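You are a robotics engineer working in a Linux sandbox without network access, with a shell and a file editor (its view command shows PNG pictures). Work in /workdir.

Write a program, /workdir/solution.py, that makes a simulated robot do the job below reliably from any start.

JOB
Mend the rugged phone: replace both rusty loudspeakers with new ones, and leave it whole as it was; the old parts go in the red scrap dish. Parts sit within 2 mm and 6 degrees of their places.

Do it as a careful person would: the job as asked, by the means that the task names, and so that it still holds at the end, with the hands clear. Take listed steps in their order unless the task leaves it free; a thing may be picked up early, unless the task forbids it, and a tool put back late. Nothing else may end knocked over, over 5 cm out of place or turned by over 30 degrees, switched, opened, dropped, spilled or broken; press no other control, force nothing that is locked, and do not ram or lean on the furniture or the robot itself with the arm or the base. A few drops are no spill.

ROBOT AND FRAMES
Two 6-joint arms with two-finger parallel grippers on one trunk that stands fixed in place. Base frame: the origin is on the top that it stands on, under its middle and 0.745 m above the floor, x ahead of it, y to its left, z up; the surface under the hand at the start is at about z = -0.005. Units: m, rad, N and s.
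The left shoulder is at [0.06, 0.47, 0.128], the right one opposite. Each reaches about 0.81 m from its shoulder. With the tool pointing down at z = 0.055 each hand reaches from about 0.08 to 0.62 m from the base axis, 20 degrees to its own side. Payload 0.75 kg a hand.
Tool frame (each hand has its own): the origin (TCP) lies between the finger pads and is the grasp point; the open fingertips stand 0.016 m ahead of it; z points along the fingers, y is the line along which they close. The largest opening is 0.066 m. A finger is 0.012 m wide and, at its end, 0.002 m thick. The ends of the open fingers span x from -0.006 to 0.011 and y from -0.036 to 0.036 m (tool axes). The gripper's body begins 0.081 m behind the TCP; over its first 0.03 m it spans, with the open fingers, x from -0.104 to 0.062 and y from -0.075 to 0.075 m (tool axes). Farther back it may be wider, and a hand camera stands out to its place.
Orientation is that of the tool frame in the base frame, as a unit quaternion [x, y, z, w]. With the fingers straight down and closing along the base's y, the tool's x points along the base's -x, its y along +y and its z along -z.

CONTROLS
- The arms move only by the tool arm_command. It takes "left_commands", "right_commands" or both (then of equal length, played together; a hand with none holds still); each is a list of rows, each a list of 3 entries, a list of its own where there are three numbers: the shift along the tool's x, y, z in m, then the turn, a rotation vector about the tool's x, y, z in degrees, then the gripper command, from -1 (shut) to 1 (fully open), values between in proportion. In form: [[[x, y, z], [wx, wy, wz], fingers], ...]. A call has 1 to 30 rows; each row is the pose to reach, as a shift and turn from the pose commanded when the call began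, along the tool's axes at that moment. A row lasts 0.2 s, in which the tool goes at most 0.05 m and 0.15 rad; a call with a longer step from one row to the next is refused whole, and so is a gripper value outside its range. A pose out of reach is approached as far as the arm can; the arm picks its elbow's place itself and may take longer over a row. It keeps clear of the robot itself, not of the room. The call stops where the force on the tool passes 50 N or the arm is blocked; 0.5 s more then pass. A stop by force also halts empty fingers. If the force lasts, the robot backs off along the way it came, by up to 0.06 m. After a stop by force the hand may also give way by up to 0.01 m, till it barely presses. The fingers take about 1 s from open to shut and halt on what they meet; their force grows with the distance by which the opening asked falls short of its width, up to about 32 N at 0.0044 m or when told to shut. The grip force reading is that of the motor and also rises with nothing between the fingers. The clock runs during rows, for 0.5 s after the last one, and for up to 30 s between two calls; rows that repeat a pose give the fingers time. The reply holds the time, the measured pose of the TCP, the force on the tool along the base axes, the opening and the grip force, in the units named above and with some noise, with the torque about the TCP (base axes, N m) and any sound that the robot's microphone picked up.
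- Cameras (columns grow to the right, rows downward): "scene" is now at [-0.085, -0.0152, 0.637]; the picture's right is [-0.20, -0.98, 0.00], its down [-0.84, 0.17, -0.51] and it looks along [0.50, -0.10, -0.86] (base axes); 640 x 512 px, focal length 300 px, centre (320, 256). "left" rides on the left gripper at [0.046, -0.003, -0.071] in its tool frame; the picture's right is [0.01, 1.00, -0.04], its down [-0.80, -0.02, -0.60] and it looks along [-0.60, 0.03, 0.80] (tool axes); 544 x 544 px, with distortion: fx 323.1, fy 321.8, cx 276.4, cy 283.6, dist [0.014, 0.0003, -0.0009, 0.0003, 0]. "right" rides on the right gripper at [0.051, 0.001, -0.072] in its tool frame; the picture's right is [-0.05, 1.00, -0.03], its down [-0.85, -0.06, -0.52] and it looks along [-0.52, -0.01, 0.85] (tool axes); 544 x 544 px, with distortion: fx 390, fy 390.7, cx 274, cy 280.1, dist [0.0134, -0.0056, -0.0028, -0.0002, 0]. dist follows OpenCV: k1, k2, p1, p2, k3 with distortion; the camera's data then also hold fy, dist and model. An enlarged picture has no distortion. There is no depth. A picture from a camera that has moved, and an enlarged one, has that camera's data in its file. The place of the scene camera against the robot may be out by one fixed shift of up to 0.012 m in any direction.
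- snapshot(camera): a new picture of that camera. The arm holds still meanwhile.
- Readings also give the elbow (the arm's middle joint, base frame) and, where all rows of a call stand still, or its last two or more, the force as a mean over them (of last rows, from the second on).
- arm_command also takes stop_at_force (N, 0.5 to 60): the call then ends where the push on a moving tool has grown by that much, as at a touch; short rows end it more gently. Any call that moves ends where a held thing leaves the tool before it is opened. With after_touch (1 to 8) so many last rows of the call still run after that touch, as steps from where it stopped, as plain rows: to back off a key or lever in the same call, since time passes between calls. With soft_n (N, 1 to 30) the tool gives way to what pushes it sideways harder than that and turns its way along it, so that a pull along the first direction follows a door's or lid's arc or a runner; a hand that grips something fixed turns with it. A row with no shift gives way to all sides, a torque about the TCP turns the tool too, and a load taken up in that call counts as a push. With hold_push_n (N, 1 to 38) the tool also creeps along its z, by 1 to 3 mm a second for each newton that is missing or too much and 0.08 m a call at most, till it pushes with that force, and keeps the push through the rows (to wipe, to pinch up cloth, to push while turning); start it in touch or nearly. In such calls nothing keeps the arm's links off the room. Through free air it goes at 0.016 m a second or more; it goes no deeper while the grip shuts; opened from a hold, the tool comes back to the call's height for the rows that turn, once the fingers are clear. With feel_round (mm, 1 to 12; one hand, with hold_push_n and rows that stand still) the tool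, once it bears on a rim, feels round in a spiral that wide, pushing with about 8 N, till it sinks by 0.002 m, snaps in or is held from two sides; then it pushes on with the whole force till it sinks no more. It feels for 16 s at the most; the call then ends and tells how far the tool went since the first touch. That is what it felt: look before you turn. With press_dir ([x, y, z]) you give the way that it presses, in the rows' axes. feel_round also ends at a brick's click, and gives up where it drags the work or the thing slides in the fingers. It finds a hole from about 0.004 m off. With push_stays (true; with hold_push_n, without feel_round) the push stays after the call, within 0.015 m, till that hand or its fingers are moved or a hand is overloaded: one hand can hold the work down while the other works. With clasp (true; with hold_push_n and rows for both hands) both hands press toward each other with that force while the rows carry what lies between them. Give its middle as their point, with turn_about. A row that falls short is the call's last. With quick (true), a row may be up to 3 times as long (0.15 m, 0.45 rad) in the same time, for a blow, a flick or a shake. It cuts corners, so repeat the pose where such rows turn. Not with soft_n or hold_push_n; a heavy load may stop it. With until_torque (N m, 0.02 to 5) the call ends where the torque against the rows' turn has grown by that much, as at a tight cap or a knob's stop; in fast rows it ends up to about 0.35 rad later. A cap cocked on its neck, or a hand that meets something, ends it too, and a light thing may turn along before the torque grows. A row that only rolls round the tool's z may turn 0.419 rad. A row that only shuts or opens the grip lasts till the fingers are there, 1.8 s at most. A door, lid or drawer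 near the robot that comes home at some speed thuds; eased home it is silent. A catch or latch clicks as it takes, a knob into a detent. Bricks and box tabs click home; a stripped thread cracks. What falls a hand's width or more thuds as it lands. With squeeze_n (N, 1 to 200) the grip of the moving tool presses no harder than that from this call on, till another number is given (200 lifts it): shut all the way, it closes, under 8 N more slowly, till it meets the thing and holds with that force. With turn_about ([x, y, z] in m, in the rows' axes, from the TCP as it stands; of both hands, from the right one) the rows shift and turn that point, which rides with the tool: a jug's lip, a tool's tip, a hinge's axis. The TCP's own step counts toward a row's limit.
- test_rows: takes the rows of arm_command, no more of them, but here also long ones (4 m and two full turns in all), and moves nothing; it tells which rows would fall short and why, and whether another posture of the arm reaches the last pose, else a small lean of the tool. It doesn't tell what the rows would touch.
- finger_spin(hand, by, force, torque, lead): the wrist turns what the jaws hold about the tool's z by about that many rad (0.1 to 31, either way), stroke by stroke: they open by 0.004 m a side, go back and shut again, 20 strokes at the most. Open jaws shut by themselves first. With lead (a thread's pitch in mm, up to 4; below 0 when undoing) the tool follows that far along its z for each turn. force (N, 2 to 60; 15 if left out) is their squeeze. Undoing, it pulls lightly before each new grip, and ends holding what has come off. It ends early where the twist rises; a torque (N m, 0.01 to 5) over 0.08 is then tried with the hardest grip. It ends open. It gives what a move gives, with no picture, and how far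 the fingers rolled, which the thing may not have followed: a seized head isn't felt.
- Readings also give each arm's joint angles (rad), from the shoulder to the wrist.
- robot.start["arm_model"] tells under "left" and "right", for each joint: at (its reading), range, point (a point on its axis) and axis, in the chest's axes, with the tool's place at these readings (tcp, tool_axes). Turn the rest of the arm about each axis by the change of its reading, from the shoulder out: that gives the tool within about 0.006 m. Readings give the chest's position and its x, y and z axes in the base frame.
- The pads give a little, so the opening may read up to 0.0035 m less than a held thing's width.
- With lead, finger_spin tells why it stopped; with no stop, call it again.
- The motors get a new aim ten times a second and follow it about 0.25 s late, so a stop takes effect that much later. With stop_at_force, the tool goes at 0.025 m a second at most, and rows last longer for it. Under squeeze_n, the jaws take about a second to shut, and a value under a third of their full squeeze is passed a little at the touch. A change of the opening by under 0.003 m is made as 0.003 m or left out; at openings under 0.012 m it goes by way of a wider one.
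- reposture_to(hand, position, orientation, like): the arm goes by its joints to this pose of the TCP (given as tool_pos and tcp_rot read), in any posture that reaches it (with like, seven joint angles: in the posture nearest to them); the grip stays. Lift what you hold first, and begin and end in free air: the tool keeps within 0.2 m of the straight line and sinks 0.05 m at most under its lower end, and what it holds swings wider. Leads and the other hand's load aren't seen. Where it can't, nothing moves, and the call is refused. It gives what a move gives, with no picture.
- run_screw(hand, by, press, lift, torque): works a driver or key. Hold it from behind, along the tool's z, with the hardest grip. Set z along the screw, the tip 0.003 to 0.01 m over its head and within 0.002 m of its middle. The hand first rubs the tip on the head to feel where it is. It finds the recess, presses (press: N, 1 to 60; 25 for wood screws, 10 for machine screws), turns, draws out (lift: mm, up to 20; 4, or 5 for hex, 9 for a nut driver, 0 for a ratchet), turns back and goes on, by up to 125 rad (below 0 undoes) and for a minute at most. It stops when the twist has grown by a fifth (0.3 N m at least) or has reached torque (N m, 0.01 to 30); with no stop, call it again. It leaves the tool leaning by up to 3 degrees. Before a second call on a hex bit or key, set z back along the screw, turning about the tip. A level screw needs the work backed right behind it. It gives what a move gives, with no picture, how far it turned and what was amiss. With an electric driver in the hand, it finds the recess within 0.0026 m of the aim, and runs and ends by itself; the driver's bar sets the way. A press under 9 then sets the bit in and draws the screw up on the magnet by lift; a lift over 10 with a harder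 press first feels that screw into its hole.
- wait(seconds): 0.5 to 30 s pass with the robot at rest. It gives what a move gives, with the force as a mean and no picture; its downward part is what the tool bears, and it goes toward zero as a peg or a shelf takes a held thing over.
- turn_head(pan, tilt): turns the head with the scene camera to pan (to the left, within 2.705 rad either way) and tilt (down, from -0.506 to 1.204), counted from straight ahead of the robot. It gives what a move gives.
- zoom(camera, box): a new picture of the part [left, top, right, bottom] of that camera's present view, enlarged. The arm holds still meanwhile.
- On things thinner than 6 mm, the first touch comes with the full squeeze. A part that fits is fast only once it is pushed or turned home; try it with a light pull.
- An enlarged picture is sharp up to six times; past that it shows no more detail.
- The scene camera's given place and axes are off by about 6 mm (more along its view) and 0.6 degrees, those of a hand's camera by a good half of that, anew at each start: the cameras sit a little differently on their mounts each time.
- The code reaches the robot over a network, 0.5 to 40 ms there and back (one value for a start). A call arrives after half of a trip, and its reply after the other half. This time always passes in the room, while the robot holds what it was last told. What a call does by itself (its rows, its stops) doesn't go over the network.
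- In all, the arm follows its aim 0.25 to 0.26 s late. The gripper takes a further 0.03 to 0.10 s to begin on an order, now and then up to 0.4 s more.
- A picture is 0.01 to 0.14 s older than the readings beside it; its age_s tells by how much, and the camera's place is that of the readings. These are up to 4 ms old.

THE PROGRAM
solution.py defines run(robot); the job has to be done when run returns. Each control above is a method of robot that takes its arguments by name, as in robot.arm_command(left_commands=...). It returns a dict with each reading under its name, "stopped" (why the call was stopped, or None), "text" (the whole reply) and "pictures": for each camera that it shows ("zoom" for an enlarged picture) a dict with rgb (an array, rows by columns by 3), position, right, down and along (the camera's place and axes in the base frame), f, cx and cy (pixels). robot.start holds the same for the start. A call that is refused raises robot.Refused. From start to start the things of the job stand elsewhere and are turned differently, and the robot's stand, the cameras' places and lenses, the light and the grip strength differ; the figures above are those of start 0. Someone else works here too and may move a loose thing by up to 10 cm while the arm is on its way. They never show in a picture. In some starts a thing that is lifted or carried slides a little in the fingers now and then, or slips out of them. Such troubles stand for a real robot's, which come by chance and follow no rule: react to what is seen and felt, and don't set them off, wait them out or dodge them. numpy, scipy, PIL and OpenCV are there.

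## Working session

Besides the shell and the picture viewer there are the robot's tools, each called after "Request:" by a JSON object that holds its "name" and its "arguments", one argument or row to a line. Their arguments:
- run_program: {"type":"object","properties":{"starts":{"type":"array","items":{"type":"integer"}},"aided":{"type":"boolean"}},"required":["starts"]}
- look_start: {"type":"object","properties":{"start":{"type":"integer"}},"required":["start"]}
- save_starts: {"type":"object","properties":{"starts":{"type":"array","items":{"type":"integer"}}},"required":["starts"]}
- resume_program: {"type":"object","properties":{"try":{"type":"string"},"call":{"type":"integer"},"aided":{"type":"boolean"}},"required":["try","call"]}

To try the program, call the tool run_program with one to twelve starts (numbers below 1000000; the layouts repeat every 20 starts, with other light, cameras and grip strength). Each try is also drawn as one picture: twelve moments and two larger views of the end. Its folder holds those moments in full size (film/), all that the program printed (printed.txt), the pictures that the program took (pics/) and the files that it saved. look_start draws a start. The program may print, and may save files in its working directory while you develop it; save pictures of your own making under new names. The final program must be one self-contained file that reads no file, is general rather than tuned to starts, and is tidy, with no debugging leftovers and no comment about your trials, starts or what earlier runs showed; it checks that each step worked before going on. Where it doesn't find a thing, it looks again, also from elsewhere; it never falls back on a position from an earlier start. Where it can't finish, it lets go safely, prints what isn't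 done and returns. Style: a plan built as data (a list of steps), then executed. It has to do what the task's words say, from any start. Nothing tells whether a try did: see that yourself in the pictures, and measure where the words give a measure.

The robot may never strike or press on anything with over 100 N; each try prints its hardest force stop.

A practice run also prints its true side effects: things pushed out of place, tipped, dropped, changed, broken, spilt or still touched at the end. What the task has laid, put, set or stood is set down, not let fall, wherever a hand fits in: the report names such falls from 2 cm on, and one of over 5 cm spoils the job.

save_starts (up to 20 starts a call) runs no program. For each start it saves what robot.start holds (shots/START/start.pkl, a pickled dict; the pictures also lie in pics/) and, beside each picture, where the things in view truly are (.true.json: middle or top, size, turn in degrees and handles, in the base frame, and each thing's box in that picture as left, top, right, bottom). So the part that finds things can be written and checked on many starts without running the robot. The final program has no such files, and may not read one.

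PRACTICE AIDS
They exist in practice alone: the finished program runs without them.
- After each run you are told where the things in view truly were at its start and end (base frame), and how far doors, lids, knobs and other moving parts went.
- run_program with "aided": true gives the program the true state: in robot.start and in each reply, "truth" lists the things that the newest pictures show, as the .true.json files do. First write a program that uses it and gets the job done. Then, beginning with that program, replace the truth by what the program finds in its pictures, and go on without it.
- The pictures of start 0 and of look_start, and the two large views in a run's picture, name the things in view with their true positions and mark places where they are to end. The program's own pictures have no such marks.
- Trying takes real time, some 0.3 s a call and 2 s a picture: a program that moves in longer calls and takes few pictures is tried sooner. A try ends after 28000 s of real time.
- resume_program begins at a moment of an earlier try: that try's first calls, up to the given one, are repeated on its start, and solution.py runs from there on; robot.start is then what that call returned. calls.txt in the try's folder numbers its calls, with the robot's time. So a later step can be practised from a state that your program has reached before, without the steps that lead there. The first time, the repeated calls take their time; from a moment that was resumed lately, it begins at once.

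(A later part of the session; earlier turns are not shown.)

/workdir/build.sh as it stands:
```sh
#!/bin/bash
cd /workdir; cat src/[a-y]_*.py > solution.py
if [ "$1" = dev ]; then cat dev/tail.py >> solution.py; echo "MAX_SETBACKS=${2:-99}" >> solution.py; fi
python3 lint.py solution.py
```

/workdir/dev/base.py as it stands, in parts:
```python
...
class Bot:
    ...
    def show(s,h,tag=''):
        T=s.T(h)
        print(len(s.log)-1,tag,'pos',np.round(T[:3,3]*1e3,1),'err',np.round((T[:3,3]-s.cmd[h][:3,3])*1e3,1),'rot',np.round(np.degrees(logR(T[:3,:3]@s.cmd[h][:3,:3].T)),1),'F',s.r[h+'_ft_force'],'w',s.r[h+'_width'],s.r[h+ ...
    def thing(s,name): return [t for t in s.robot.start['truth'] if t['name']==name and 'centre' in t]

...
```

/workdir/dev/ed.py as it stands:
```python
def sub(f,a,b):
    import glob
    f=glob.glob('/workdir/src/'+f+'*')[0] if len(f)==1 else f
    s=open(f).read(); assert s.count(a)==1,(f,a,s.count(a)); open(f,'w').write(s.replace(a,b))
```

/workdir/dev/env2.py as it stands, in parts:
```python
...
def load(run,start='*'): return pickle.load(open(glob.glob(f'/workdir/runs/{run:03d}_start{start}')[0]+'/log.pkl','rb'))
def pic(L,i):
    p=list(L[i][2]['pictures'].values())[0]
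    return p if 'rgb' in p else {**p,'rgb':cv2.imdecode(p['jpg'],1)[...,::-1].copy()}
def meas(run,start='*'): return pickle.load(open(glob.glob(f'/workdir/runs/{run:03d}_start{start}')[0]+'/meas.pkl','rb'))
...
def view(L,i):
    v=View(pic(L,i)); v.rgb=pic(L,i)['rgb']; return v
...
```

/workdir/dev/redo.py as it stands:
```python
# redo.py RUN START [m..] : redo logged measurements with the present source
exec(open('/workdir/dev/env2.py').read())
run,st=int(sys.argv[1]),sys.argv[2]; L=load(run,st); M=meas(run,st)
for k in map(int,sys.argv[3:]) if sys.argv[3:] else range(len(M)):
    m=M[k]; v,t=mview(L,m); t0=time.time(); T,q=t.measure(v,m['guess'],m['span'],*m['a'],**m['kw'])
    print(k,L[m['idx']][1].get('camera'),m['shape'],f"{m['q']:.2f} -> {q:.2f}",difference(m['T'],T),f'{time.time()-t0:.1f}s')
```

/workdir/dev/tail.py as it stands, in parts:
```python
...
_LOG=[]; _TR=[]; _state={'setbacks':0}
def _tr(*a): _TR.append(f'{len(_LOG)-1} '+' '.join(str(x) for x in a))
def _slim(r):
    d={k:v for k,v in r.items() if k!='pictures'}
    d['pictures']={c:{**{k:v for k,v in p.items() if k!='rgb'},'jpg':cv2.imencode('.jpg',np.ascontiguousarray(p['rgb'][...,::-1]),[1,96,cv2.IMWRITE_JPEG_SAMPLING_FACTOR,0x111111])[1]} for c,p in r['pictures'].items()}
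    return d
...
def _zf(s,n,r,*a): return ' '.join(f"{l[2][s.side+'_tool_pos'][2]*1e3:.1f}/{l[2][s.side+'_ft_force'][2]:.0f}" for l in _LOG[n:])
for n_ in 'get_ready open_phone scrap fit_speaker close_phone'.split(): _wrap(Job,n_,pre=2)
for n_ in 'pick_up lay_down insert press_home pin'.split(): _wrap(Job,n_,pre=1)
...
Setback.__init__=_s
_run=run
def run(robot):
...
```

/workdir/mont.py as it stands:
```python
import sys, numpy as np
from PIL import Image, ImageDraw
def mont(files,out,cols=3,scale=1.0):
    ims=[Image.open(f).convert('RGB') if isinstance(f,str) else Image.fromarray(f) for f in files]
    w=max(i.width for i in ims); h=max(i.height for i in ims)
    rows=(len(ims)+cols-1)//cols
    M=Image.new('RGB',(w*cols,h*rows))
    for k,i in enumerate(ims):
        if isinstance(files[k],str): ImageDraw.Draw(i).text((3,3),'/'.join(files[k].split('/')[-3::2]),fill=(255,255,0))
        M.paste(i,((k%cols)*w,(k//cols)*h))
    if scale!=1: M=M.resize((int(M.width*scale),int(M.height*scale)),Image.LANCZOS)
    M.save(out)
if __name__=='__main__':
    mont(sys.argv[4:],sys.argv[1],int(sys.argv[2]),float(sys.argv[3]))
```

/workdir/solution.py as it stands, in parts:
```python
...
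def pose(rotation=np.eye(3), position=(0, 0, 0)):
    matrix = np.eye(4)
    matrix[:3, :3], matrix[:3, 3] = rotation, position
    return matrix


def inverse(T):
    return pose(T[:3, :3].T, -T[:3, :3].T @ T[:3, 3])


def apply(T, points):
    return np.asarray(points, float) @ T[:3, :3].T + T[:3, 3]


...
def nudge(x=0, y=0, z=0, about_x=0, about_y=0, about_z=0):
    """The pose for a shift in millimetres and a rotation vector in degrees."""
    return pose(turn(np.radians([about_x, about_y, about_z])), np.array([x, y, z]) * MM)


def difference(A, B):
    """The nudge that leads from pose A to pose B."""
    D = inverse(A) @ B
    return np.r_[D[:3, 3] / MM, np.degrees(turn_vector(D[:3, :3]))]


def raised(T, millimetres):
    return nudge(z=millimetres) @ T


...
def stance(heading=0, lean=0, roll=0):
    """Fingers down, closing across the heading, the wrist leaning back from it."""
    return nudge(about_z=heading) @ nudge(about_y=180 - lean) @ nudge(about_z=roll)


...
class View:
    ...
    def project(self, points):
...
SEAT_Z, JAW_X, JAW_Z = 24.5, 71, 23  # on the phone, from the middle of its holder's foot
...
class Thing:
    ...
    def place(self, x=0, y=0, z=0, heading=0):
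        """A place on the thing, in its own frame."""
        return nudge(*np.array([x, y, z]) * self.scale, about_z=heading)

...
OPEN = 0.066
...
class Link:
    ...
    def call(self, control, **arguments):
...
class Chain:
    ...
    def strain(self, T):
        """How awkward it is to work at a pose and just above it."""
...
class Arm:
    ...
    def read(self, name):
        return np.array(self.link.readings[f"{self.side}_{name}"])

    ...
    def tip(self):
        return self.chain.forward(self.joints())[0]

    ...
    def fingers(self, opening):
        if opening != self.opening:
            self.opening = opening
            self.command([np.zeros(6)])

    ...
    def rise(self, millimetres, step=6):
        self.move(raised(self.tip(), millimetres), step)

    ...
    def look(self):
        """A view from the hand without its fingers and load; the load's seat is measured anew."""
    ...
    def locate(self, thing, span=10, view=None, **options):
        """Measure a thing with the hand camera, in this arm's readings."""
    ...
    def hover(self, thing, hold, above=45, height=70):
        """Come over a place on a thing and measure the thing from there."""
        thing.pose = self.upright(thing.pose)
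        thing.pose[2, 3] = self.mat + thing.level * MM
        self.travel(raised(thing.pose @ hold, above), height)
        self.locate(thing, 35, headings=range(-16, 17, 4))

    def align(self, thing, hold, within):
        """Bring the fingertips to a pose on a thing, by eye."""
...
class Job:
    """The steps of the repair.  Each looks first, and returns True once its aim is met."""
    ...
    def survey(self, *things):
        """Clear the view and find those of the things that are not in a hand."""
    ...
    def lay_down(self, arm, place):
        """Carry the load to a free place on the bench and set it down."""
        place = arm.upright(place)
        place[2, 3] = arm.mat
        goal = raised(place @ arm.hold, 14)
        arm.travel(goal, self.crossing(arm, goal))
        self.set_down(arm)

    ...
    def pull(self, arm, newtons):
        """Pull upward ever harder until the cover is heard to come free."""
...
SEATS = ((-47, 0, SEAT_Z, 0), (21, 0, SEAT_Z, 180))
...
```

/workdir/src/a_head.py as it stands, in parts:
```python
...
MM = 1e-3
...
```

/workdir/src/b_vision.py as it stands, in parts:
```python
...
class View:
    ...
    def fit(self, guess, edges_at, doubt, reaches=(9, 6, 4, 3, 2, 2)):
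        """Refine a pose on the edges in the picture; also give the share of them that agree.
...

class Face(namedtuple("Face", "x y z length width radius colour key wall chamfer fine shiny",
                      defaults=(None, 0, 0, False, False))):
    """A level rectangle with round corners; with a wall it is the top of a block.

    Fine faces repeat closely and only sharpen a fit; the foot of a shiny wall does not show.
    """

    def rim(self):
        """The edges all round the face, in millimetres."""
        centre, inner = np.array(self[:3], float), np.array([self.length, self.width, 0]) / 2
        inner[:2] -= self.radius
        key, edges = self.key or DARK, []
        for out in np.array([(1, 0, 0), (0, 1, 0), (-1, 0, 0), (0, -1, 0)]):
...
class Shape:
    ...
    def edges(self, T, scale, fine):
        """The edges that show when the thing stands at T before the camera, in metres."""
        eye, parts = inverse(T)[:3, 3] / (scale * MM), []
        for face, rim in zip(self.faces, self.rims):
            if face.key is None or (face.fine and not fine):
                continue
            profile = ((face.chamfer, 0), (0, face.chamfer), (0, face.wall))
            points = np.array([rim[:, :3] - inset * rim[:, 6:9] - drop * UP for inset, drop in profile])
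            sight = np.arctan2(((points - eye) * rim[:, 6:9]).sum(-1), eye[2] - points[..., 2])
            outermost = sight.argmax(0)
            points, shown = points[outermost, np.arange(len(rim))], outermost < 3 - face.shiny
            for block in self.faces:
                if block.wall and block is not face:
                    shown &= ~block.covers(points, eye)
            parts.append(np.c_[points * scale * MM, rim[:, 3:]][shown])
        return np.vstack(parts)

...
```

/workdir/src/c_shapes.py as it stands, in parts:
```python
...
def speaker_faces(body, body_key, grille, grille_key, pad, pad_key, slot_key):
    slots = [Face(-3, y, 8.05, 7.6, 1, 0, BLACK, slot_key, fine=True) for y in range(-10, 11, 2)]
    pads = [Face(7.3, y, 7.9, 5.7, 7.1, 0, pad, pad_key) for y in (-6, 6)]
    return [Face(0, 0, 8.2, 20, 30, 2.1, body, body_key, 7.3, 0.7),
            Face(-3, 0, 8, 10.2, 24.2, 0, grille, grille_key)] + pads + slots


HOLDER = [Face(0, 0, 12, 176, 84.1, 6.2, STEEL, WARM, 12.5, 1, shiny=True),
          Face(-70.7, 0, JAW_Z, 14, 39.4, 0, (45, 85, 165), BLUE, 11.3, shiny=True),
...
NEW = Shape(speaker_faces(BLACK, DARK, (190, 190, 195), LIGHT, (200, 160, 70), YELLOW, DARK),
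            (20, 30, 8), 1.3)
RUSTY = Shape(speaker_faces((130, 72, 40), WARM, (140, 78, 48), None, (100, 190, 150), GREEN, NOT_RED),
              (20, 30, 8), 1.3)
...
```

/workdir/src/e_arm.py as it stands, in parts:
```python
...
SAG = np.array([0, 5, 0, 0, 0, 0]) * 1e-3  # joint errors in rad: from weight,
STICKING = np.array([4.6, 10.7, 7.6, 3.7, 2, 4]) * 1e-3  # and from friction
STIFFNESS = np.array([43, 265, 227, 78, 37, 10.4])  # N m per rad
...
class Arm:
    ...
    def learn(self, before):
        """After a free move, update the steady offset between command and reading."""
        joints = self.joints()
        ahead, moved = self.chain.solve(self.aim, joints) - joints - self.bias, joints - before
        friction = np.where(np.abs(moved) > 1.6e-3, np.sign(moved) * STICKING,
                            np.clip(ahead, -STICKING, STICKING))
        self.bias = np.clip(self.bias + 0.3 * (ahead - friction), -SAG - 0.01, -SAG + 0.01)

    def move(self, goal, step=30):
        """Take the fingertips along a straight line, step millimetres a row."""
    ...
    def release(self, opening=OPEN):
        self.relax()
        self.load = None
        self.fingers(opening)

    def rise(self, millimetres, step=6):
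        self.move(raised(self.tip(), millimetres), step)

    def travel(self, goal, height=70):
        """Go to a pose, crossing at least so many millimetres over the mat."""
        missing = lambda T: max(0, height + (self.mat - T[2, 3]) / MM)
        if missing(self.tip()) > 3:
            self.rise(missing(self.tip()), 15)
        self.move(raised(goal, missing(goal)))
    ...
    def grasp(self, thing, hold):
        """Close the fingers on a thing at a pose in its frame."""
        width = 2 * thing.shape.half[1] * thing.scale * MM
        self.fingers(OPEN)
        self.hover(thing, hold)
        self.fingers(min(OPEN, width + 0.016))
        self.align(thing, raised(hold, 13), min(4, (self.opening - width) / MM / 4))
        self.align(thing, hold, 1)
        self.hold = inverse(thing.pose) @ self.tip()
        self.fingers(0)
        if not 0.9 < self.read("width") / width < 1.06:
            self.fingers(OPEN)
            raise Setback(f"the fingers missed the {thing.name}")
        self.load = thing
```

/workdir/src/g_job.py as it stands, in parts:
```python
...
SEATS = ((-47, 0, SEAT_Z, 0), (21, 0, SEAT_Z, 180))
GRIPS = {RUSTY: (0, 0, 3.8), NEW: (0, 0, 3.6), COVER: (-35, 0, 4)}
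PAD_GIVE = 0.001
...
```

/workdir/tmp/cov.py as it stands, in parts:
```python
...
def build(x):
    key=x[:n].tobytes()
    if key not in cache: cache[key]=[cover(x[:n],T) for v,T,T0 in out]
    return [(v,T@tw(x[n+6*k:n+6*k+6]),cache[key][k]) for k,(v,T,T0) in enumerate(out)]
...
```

View /workdir/tmp/a.png

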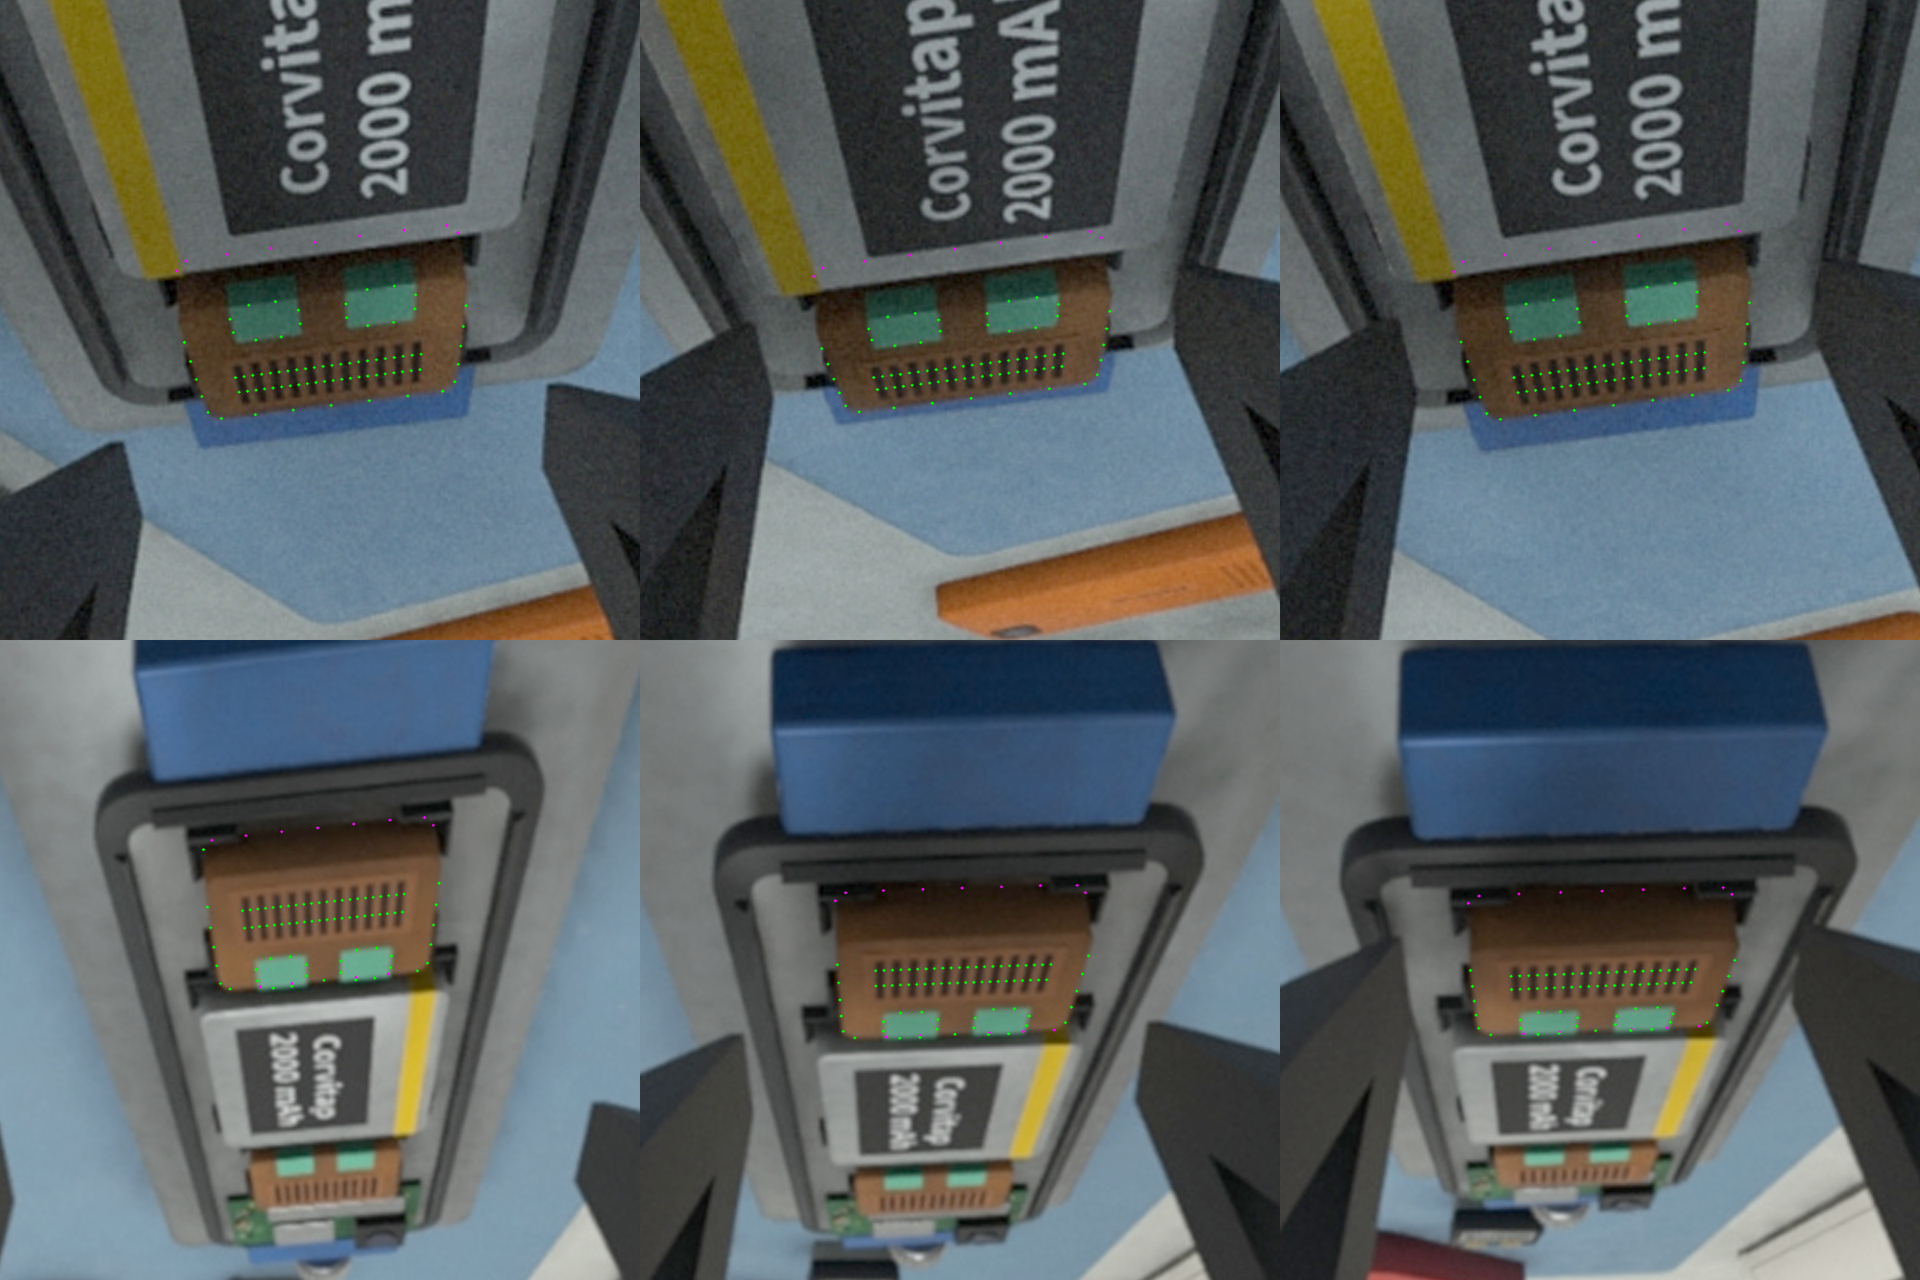

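```bash
cd /workdir
python3 - <<'E'
s=open('dev/tail.py').read()
a=s.index('_run=run')
s=s[:a]+'''import io
_STATES={}; RESUME=None; experiment=None
class _P(pickle.Pickler):
    def persistent_id(self,o):
        if isinstance(o,Shape): return [k for k,v in globals().items() if v is o][0]
        if isinstance(o,type) and globals().get(o.__name__) is o: return o.__name__
        if o is _state.get('robot'): return 'robot'
        if isinstance(o,View): return 'none'
class _U(pickle.Unpickler):
    def persistent_load(self,k): return _state['robot'] if k=='robot' else globals().get(k)
def _keep(name):
    f=getattr(Job,name)
    def g(self,*a):
        if _state.get('skip'):
            if _state['skip'][0]!=(name,a): return True
            old=_U(io.BytesIO(_state.pop('skip')[1])).load()
            for o,n in [(old,self)]+list(zip(old.arms,self.arms))+list(zip(old.parts+[old.dish],self.parts+[self.dish])):
                for k,v in n.__dict__.items(): o.__dict__.setdefault(k,v)
            self.__dict__=old.__dict__
            if experiment: experiment(self); raise _Done()
        self.link.readings={k:v for k,v in self.link.readings.items() if k!='pictures'}
        b=io.BytesIO(); _P(b).dump(self); _STATES[len(_LOG)-1]=((name,a),b.getvalue())
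        return f(self,*a)
    setattr(Job,name,g)
for n_ in STEPS: _keep(n_)
class _Done(BaseException): pass
_run=run
def run(robot):
    _state['robot']=robot
    if RESUME:
        S=pickle.load(open(f'/workdir/runs/{RESUME[0]}/states.pkl','rb')); _state['skip']=S[RESUME[1]]
        robot.start.update({**S['start'],**robot.start}); _LOG.extend([('old',{},{'pictures':{}})]*RESUME[1])
    _STATES['start']={k:v for k,v in robot.start.items() if k!='pictures'}
    _LOG.append(('start',{},_slim(robot.start)))
    try: _run(robot)
    except _Abort: print('aborted',_TR[-2:])
    except _Done: pass
    finally:
        for n,o in (('log',_LOG),('meas',_MEAS),('states',_STATES)): pickle.dump(o,open(n+'.pkl','wb'))
        open('trace.txt','w').write('\\n'.join(_TR)+'\\n')
'''
s=s.replace("for n_ in 'get_ready open_phone scrap fit_speaker close_phone'.split(): _wrap","STEPS='get_ready open_phone scrap fit_speaker close_phone'.split()\nfor n_ in STEPS: _wrap")
open('dev/tail.py','w').write(s)
open('build.sh','w').write('''#!/bin/bash
cd /workdir; cat src/[a-y]_*.py > solution.py
if [ "$1" = dev ]; then cat dev/tail.py >> solution.py; echo "MAX_SETBACKS=${2:-99}" >> solution.py
 if [ -n "$3" ] && [ "$3" != - ]; then echo "RESUME=('$3',$4)" >> solution.py; fi
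 if [ -n "$5" ]; then cat $5 >> solution.py; fi
fi
python3 lint.py solution.py
''')
open('dev/e12.py','w').write('''
def _exp(job,index):
    job.survey(job.phone); phone=job.phone; arm=job.arms[0]; sp=job.rusty[0]; seat=phone.place(*SEATS[0])
    def views(tag):
        for heading,lean in ((0,0),(90,0),(90,20),(135,10),(45,10)):
            hold=seat@nudge(z=8)@stance(heading,lean)
            if arm.chain.strain(phone.seen@hold)>5: continue
            arm.hover(phone,hold,20,50); arm.align(phone,raised(hold,9),2)
            v=arm.look(); arm.locate(phone,view=v); c=v.project(apply(inverse(v.pose)@phone.pose,seat[:3,3]))
            job.link.call('zoom',camera='left',box=[int(c[0])-90,int(c[1])-90,int(c[0])+90,int(c[1])+90]); _tr('ZOOM',tag,heading,lean,len(_MEAS)-1)
    views('full')
    sp.pose=phone.pose@seat; sp.level=SEAT_Z; hold=sp.place(0,0,5.5)@stance(0,0)
    arm.hover(sp,hold,20,50); arm.fingers(.040); arm.align(sp,raised(hold,6),1); arm.align(sp,hold,.7); arm.hold=inverse(sp.pose)@arm.tip(); arm.fingers(0); _tr('W',arm.read('width'),difference(hold,arm.hold)); arm.load=sp
    job.link.heard=''; job.pull(arm,14); arm.rise(12,3); arm.look(); job.link.call('snapshot',camera='scene')
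    arm.lay_down(arm,nudge(200,260,about_z=-90)); arm.fingers(OPEN)
    views('empty'); raise _Done()
Job.scrap=_exp; _keep('scrap')
''')
E
./build.sh dev 0 - 0 dev/e12.py
```

```text
(no output)
```

Request:
{"name": "run_program", "arguments": {
  "starts": [20],
  "aided": true
}}

```text
start 20: the program crashed; ended at 103 s after 116 calls; force stops 0; side effects: mend rusty is still touched; picture: runs/026_start20/film.png
truly, at the start (base frame, m): clamped rugged phone middle [0.229, 0.09, 0.017], turned -114.0 degrees; new loudspeaker middle [0.225, -0.119, 0.011], turned -96.0 degrees; new loudspeaker middle [0.142, -0.109, 0.011], turned -79.0 degrees; phone back cover middle [0.229, 0.09, 0.032], turned -114.0 degrees; red scrap dish top [0.138, -0.189, 0.004], turned -99.0 degrees; rugged phone leaflet middle [0.449, 0.006, 0.125], turned -88.0 degrees; phone job board middle [0.198, 0.017, 0.001], turned -91.0 degrees; red scrap dish middle [0.138, -0.189, 0.008], turned -99.0 degrees
truly, at the end (base frame, m): clamped rugged phone middle [0.229, 0.09, 0.017], turned -114.0 degrees; rugged phone battery middle [0.234, 0.102, 0.029], turned -114.0 degrees; new loudspeaker middle [0.225, -0.119, 0.011], turned -96.0 degrees; new loudspeaker middle [0.142, -0.109, 0.011], turned -79.0 degrees; phone back cover middle [0.297, 0.356, 0.001], turned 0.0 degrees; rusty loudspeaker middle [0.249, 0.132, 0.048], turned -114.0 degrees; rusty loudspeaker middle [0.22, 0.071, 0.03], turned 66.0 degrees; red scrap dish top [0.138, -0.189, 0.004], turned -99.0 degrees; phone job board middle [0.198, 0.017, 0.001], turned -91.0 degrees; rugged phone leaflet middle [0.449, 0.006, 0.125], turned -88.0 degrees; red scrap dish middle [0.138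, -0.189, 0.008], turned -99.0 degrees; lead box middle [0.068, -0.657, 0.034], turned -37.0 degrees; wrapped phone middle [0.202, -0.758, 0.003], turned -10.0 degrees; teal mailer left inner wall middle [0.008, -0.732, -0.004], turned to 0.0 degrees (shut 90.0, open 0.0); teal mailer left lid wing middle [0.176, -0.813, -0.004], turned to 0.0 degrees (shut 90.0, open 0.0); teal mailer left back ear middle [0.09, -0.803, -0.004], turned to 0.0 degrees (shut 90.0, open 0.0)
truly, parts that move: teal mailer left inner wall turns from 90 (shut) to 0 (open) degrees: 0 at the start, 0 to 0 on the way, 0 at the end; teal mailer left lid wing turns from 90 (shut) to 0 (open) degrees: 0 at the start, 0 to 0 on the way, 0 at the end; teal mailer left back ear turns from 90 (shut) to 0 (open) degrees: 0 at the start, 0 to 0 on the way, 0 at the end; teal mailer left wall top turns from 90 (shut) to 0 (open) degrees: 0 at the start, 0 to 0 on the way, 0 at the end
Traceback (most recent call last):
  File "solution.py", line 1198, in run
    try: _run(robot)
         ~~~~^^^^^^^
  File "solution.py", line 1103, in run
    if step(*arguments):
       ~~~~^^^^^^^^^^^^
  File "solution.py", line 1186, in g
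    return f(self,*a)
  File "solution.py", line 1219, in _exp
    arm.lay_down(arm,nudge(200,260,about_z=-90)); arm.fingers(OPEN)
    ^^^^^^^^^^^^
AttributeError: 'Arm' object has no attribute 'lay_down'
```

```bash
cd /workdir && sed -n '/^5[0-9] /,$p' runs/026_start20/trace.txt | cut -c1-150 | tail -42; tail -3 runs/026_start20/calls.txt; python3 - <<'E'
exec(open('/workdir/dev/env2.py').read())
L=load(26,20); ims=[]
for i,l in enumerate(L):
    if l[0]=='zoom' and l[1]['camera']=='left': ims.append((255*(pic(L,i)['rgb']/255.)**.55).astype(np.uint8))
ims.append((255*(pic(L,115)['rgb']/255.)**.55).astype(np.uint8))
mont(ims,'tmp/a.png',3,1.15)
print(list(pickle.load(open('runs/026_start20/states.pkl','rb'))))
E
```

```text
53     m15 scene OPEN_PHONE 0.87 [ 3.  -3.7  9.2 -0.2  0.  -0.1]
54     m16 scene COVER 1.0 [ 1.  -1.6  4.3 -0.2 -0.2 -1.3]
56     m17 scene OPEN_PHONE 0.86 [ 3.3 -3.7  9.5 -0.2  0.   0. ]
59     m18 left OPEN_PHONE 0.96 [-2.8 -3.2  0.5  0.2  0.8  0.6]
61    settle 1 [ 0.4  1.2 -0.5 -0.3  0.3  0.1] bias [ 1.8  2.3 -0.6 -0.6  2.9 -1.2]
62     m19 left OPEN_PHONE 0.96 [ 0.   0.5 -0.2  0.1 -0.   0. ]
63     m20 left OPEN_PHONE 0.96 [-0.1 -0.  -0.1 -0.   0.  -0. ]
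64 ZOOM full 0 0 20
67     m21 left OPEN_PHONE 0.83 [ 0.3 -0.4 -0.2  0.3  0.2  0.2]
69    settle 1 [ 0.7  0.1 -0.6 -0.   0.   0.3] bias [ 0.3 -0.5  3.4  1.7 -1.3 -0.4]
70     m22 left OPEN_PHONE 0.87 [0.3 0.7 0.3 0.1 0.1 0.1]
71     m23 left OPEN_PHONE 0.9 [-0.5 -0.7 -1.3 -0.3  0.2  0. ]
72 ZOOM full 90 0 23
75     m24 left OPEN_PHONE 0.92 [-1.8  2.2 -0.6  0.4 -0.2  0.2]
76    settle 0 [ 0.6  0.8  1.2 -0.3 -0.2  0.3] bias [-0.4 -0.6 -0.4  7.1 -0.5 -3.5]
77     m25 left OPEN_PHONE 0.96 [ 0.2 -0.   0.3  0.1  0.1 -0. ]
78     m26 left OPEN_PHONE 0.96 [-0.  0. -0. -0.  0.  0.]
79 ZOOM full 90 20 26
82     m27 left OPEN_PHONE 0.94 [ 1.  -1.1  0.9  0.1  0.2 -0.2]
84    settle 1 [-0.6 -0.1  0.2 -0.   0.1 -0.1] bias [ 0.8 -3.3  0.9  5.7 -0.1 -2.7]
85     m28 left OPEN_PHONE 0.86 [ 0.1  0.1  0.1  0.  -0.1 -0.1]
86     m29 left OPEN_PHONE 0.86 [ 0.1  0.2  0.1  0.  -0.1 -0. ]
87 ZOOM full 135 10 29
90     m30 left OPEN_PHONE 0.97 [ 1.5 -1.1 -1.6 -0.3 -0.7 -0.3]
91    settle 0 [-0.3 -1.2 -1.2 -0.   0.3 -0.1] bias [-1.6 -2.1  2.8  5.6 -4.4 -7. ]
92     m31 left OPEN_PHONE 0.89 [-0.8 -0.5  1.3 -0.3  0.2  0.2]
93     m32 left OPEN_PHONE 0.9 [-0. -0.  0.  0. -0. -0.]
94 ZOOM full 45 10 32
97     m33 left RUSTY 0.83 [-0.1  0.1  1.9 -0.4 -0.3  0. ]
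103    settle 4 [-0.2  0.2 -0.7  0.1  0.   0.2] bias [-1.4 -2.6  1.7  6.5  1.3 -3.7]
104     m34 left RUSTY 0.74 [-0.   0.6 -0.1  0.1 -0.  -0.1]
106    settle 1 [0.2 0.2 0.2 0.2 0.1 0. ] bias [-1.1 -4.1  2.1  6.5 -0.3 -3. ]
107     m35 left RUSTY 0.79 [ 0.5  0.1  0.2 -0.2 -0.2 -0. ]
108 W 0.0291 [0.7 0.1 0.4 0.  0.3 0. ]
113    pull False 49.4/-0 50.7/-4 52.2/-3 55.0/-2 54.6/2
115     m36 left RUSTY 0.84 [-0.8  0.3 -1.2  0.5  0.9  0. ]
114 103.1 s arm_command
115 103.1 s snapshot
116 103.2 s snapshot
['start', 0, 15, 49, 54]
```

View /workdir/tmp/a.png

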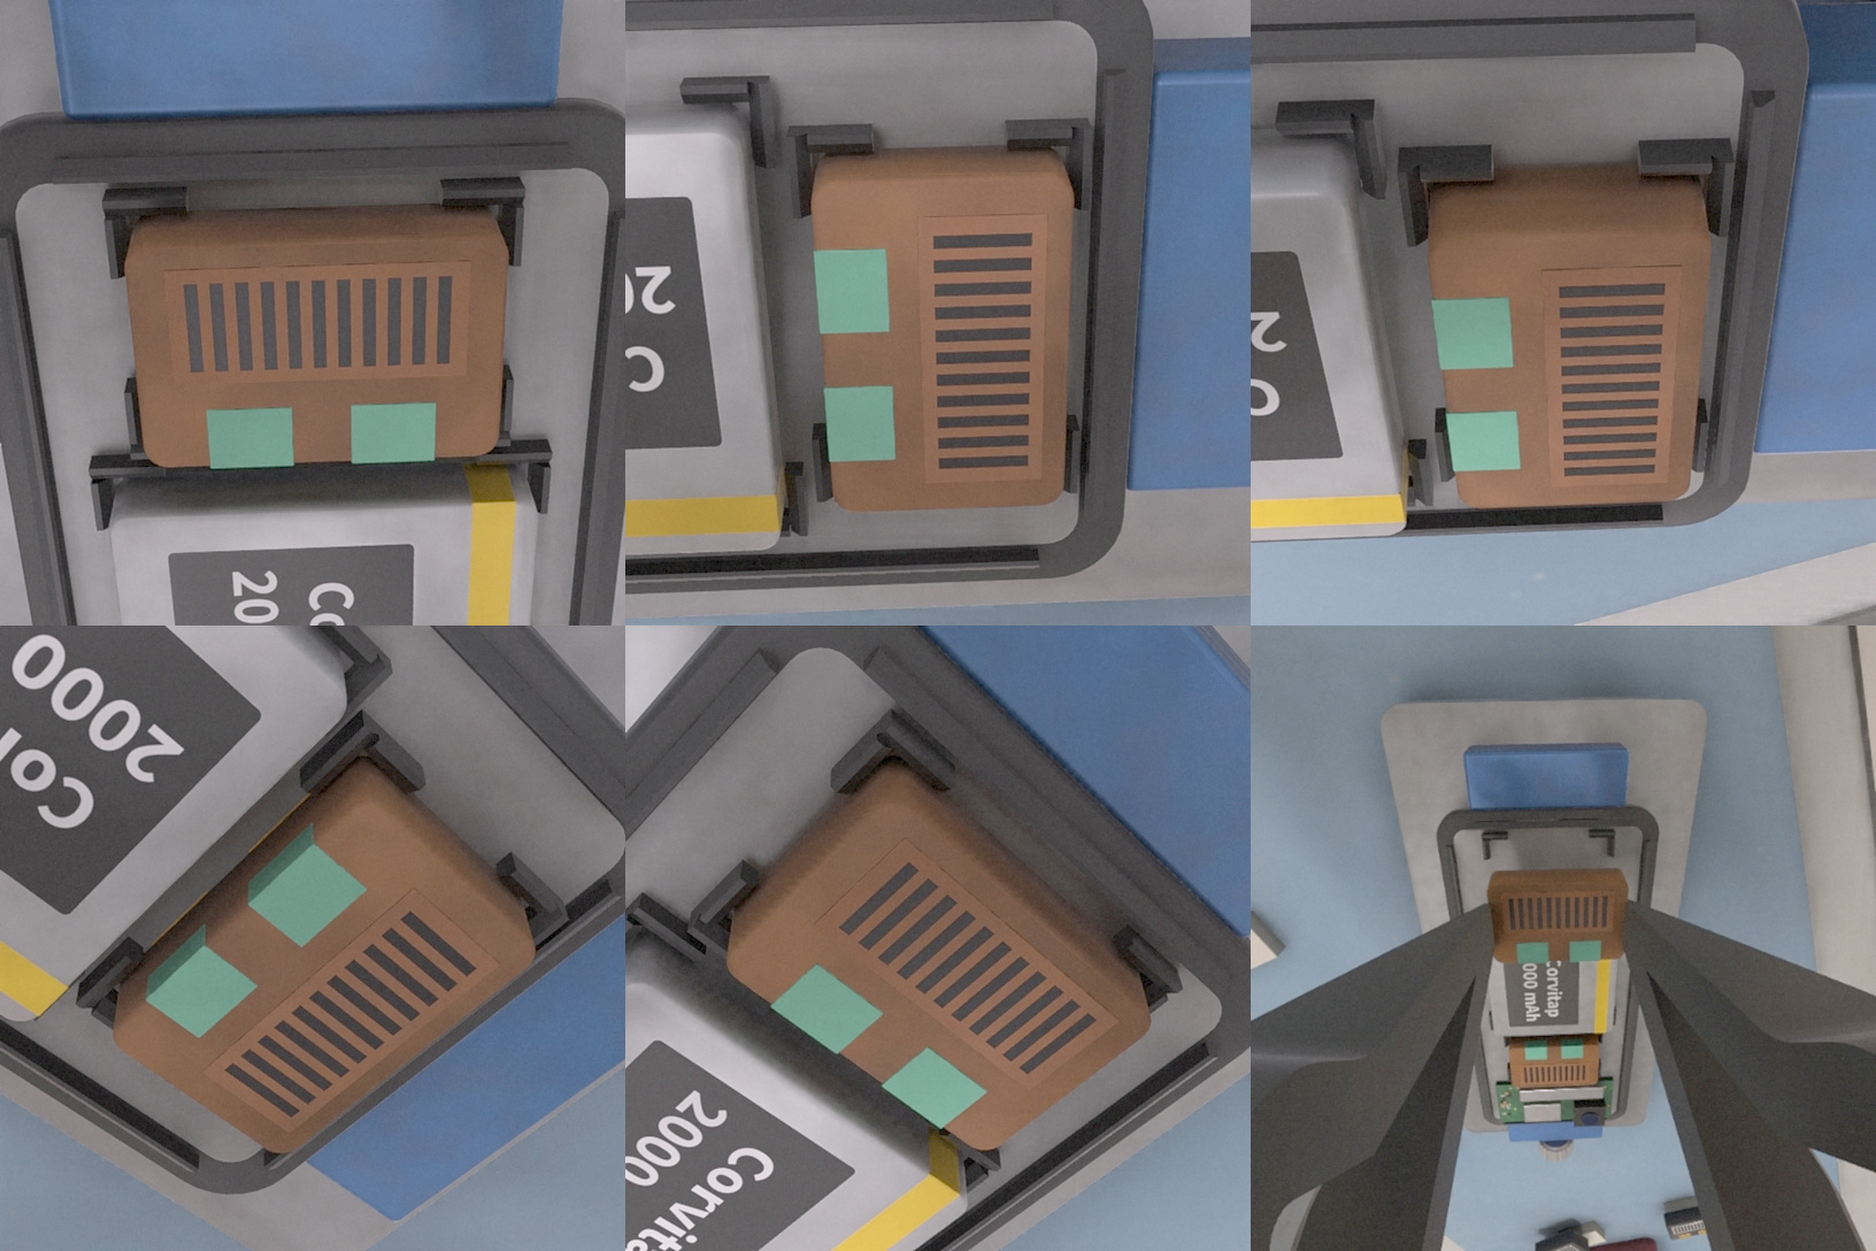

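```bash
cd /workdir && cat > tmp/t2.py <<'E'
exec(open('/workdir/dev/env2.py').read())
L=load(26,20); M=meas(26,20); ims=[]; s=1.0078; V=[]
for i,k in ((64,20),(72,23),(79,26),(87,29),(94,32)):
    m=M[k]; v=view(L,i); T=inverse(m['cam'])@m['T']; T[:3,3]*=s/m['scale']; T=T@nudge(-47*s,0,24.5*s)
    T2,q=v.fit(T,lambda T,f:RUSTY.edges(T,s,f),(1,1,1,.01,.01,.01),(5,3,2,2)); print(q,difference(T,T2)); V.append((v,T2))
def sect(v,T,P,a,b,ra,rb,k=45):
    A,B=np.meshgrid(np.arange(*ra,1/k),np.arange(*rb[::-1],-1/k)); pts=(np.array(P)+A[...,None]*np.array(a)+B[...,None]*np.array(b))*s*MM
    im=cv2.remap((255*np.clip(v.rgb/150.,0,1)**.6).astype(np.uint8),v.project(apply(T,pts)).astype(np.float32),None,cv2.INTER_CUBIC)
    for x in range(*ra): cv2.putText(im,str(x),(int((x-ra[0])*k)-8,12),0,.4,(255,255,0))
    for z in range(*rb):
        cv2.putText(im,str(z),(0,int((rb[1]-z)*k)+4),0,.4,(255,255,0))
        for x in range(*ra): cv2.circle(im,(int((x-ra[0])*k),int((rb[1]-z)*k)),1,(255,0,0),-1)
    return im
for j in (1,2,3,4): ims.append(sect(*V[j],(0,0,0),(1,0,0),(0,1,0),(-16,16),(8,30),30))
mont(ims,'tmp/a.png',2,1)
E
python3 tmp/t2.py
```

```text
0.7142857142857143 [-0.07 -0.01  0.04 -0.    0.    0.  ]
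0.7619047619047619 [-0.04 -0.28  0.35  0.    0.   -0.  ]
0.7380952380952381 [-0.01 -0.3   0.22  0.   -0.    0.  ]
0.6904761904761905 [-0.05 -0.    0.05  0.   -0.   -0.  ]
0.5952380952380952 [ 0.01  0.01 -0.02  0.    0.   -0.  ]
```

View /workdir/tmp/a.png

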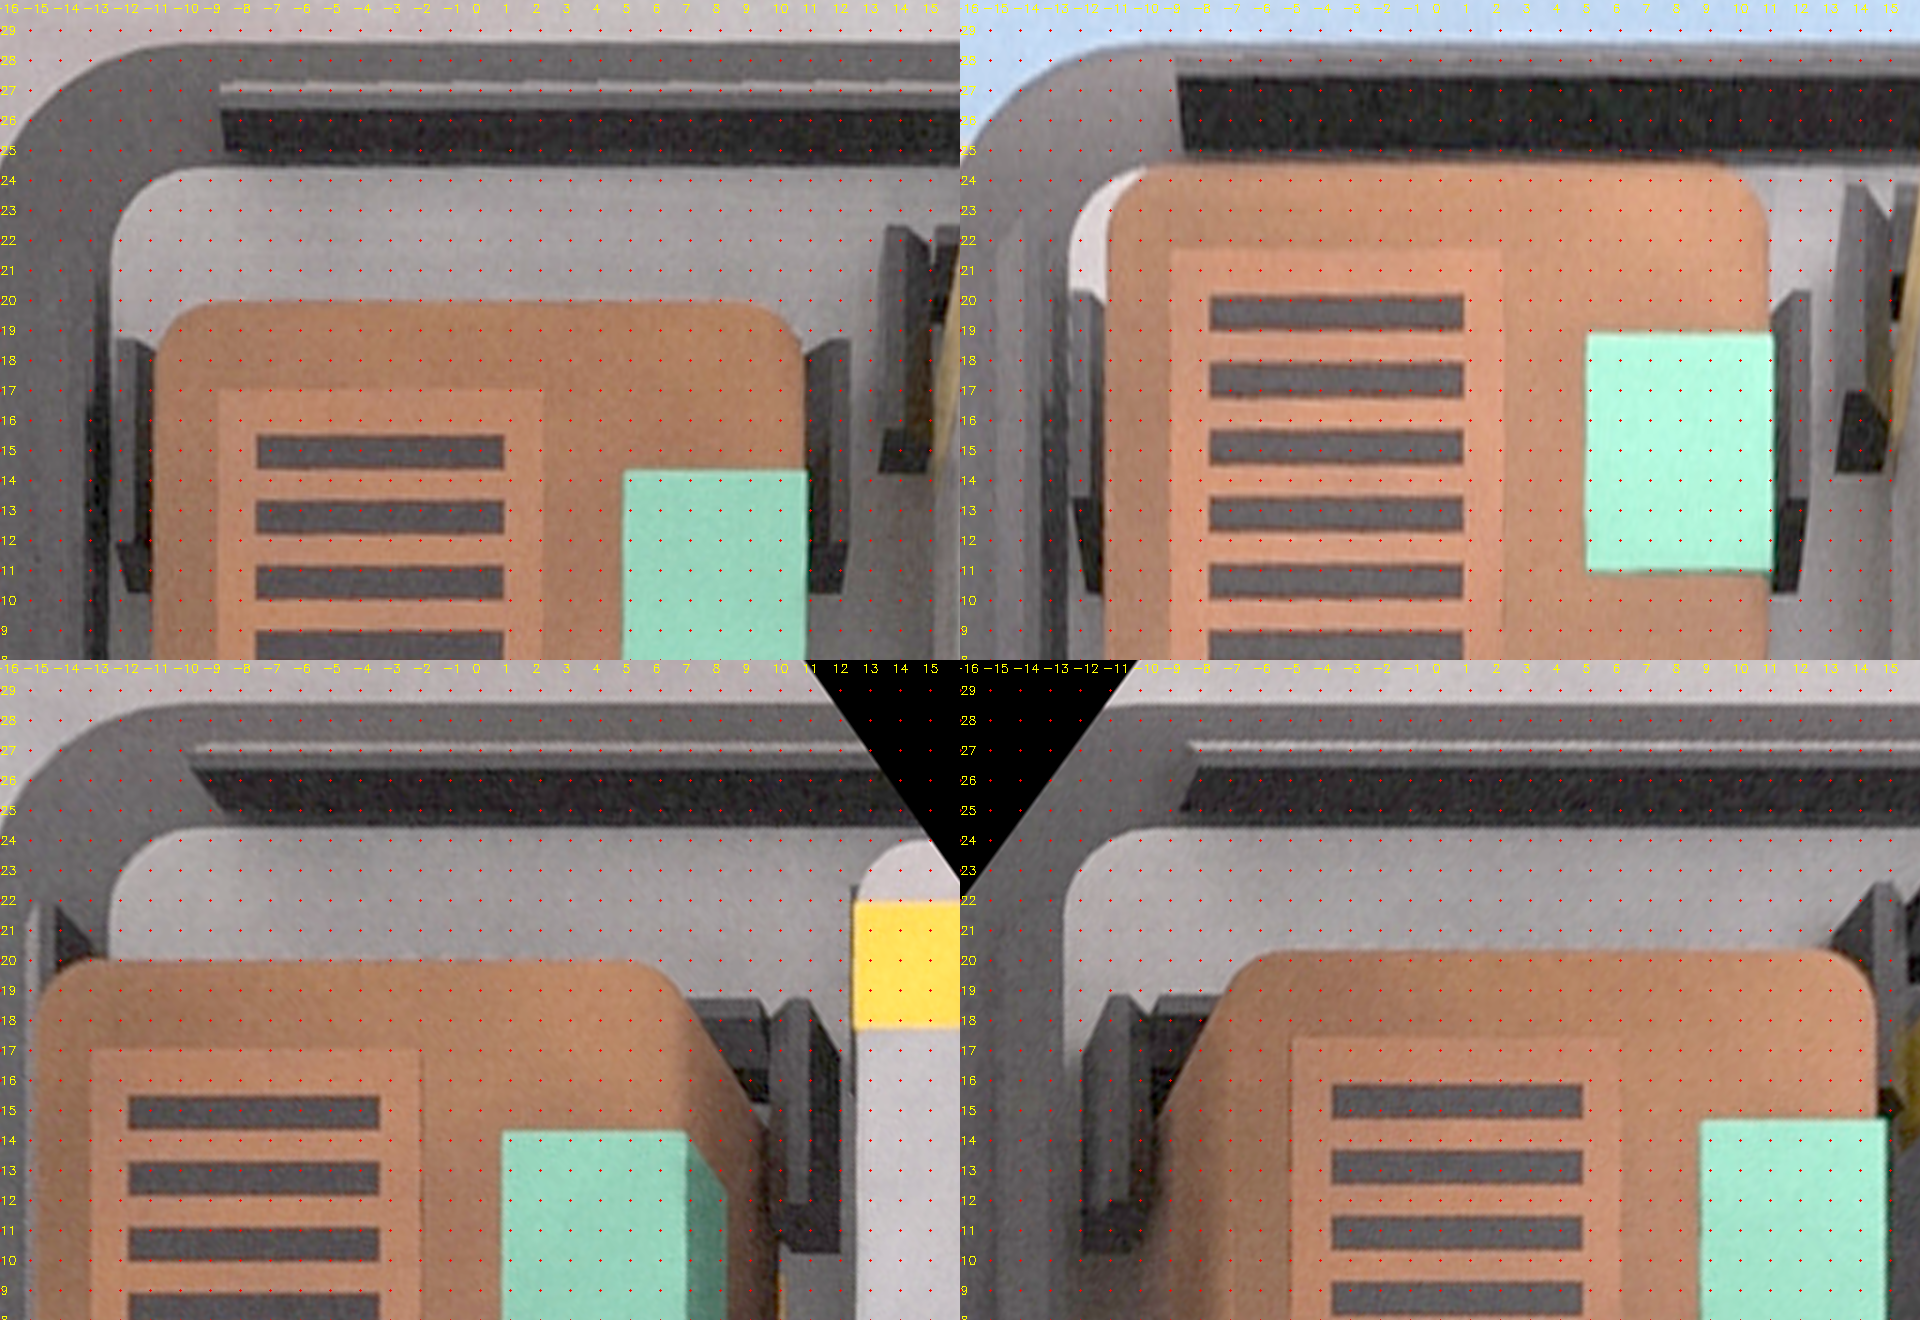

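```bash
cd /workdir
python3 - <<'E'
exec(open('dev/ed.py').read())
sub('b','fine shiny",\n                      defaults=(None, 0, 0, False, False))):','fine foot",\n                      defaults=(None, 0, 0, False, True))):')
sub('b',"only sharpen a fit; the foot of a shiny wall does not show.","only sharpen a fit; foot tells whether the wall's foot stands out.")
sub('b',"outermost < 3 - face.shiny","outermost < 2 + face.foot")
s=open('src/c_shapes.py').read().replace('shiny=True','foot=False').replace("body_key, 7.3, 0.7)","body_key, 7.3, 0.7, foot=False)"); open('src/c_shapes.py','w').write(s)
sub('e','''        self.fingers(min(OPEN, width + 0.016))
        self.align(thing, raised(hold, 13), min(4, (self.opening - width) / MM / 4))
        self.align(thing, hold, 1)
        self.hold = inverse(thing.pose) @ self.tip()
        self.fingers(0)
        if not 0.9 < self.read("width") / width < 1.06:
            self.fingers(OPEN)
''','''        self.fingers(opening)
        self.move(thing.pose @ raised(hold, 20), 15)
        self.locate(thing)
        self.align(thing, raised(hold, thing.shape.height), (opening - width) / MM / 4)
        self.align(thing, hold, 0.9)
        self.hold = inverse(thing.pose) @ self.tip()
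        self.fingers(0)
        if not 0.9 < self.read("width") / width < 1.05:
            self.fingers(opening)
''')
sub('e','''        self.fingers(OPEN)
        self.hover(thing, hold)''','''        opening = min(OPEN, width + 0.010)
        self.fingers(OPEN)
        self.hover(thing, hold)''')
sub('e',"-SAG - 0.01, -SAG + 0.01)","-SAG - DRIFT, -SAG + DRIFT)")
sub('e',"STICKING = np","DRIFT = np.array([4, 6, 6, 15, 8, 15]) * 1e-3  # varying with the posture,\nSTICKING = np")
sub('g',"RUSTY: (0, 0, 3.8), NEW: (0, 0, 3.6)","RUSTY: (1.2, 0, 4.7), NEW: (1.2, 0, 4.2)")
E
./build.sh dev 1 026_start20 54
```

```text
(no output)
```

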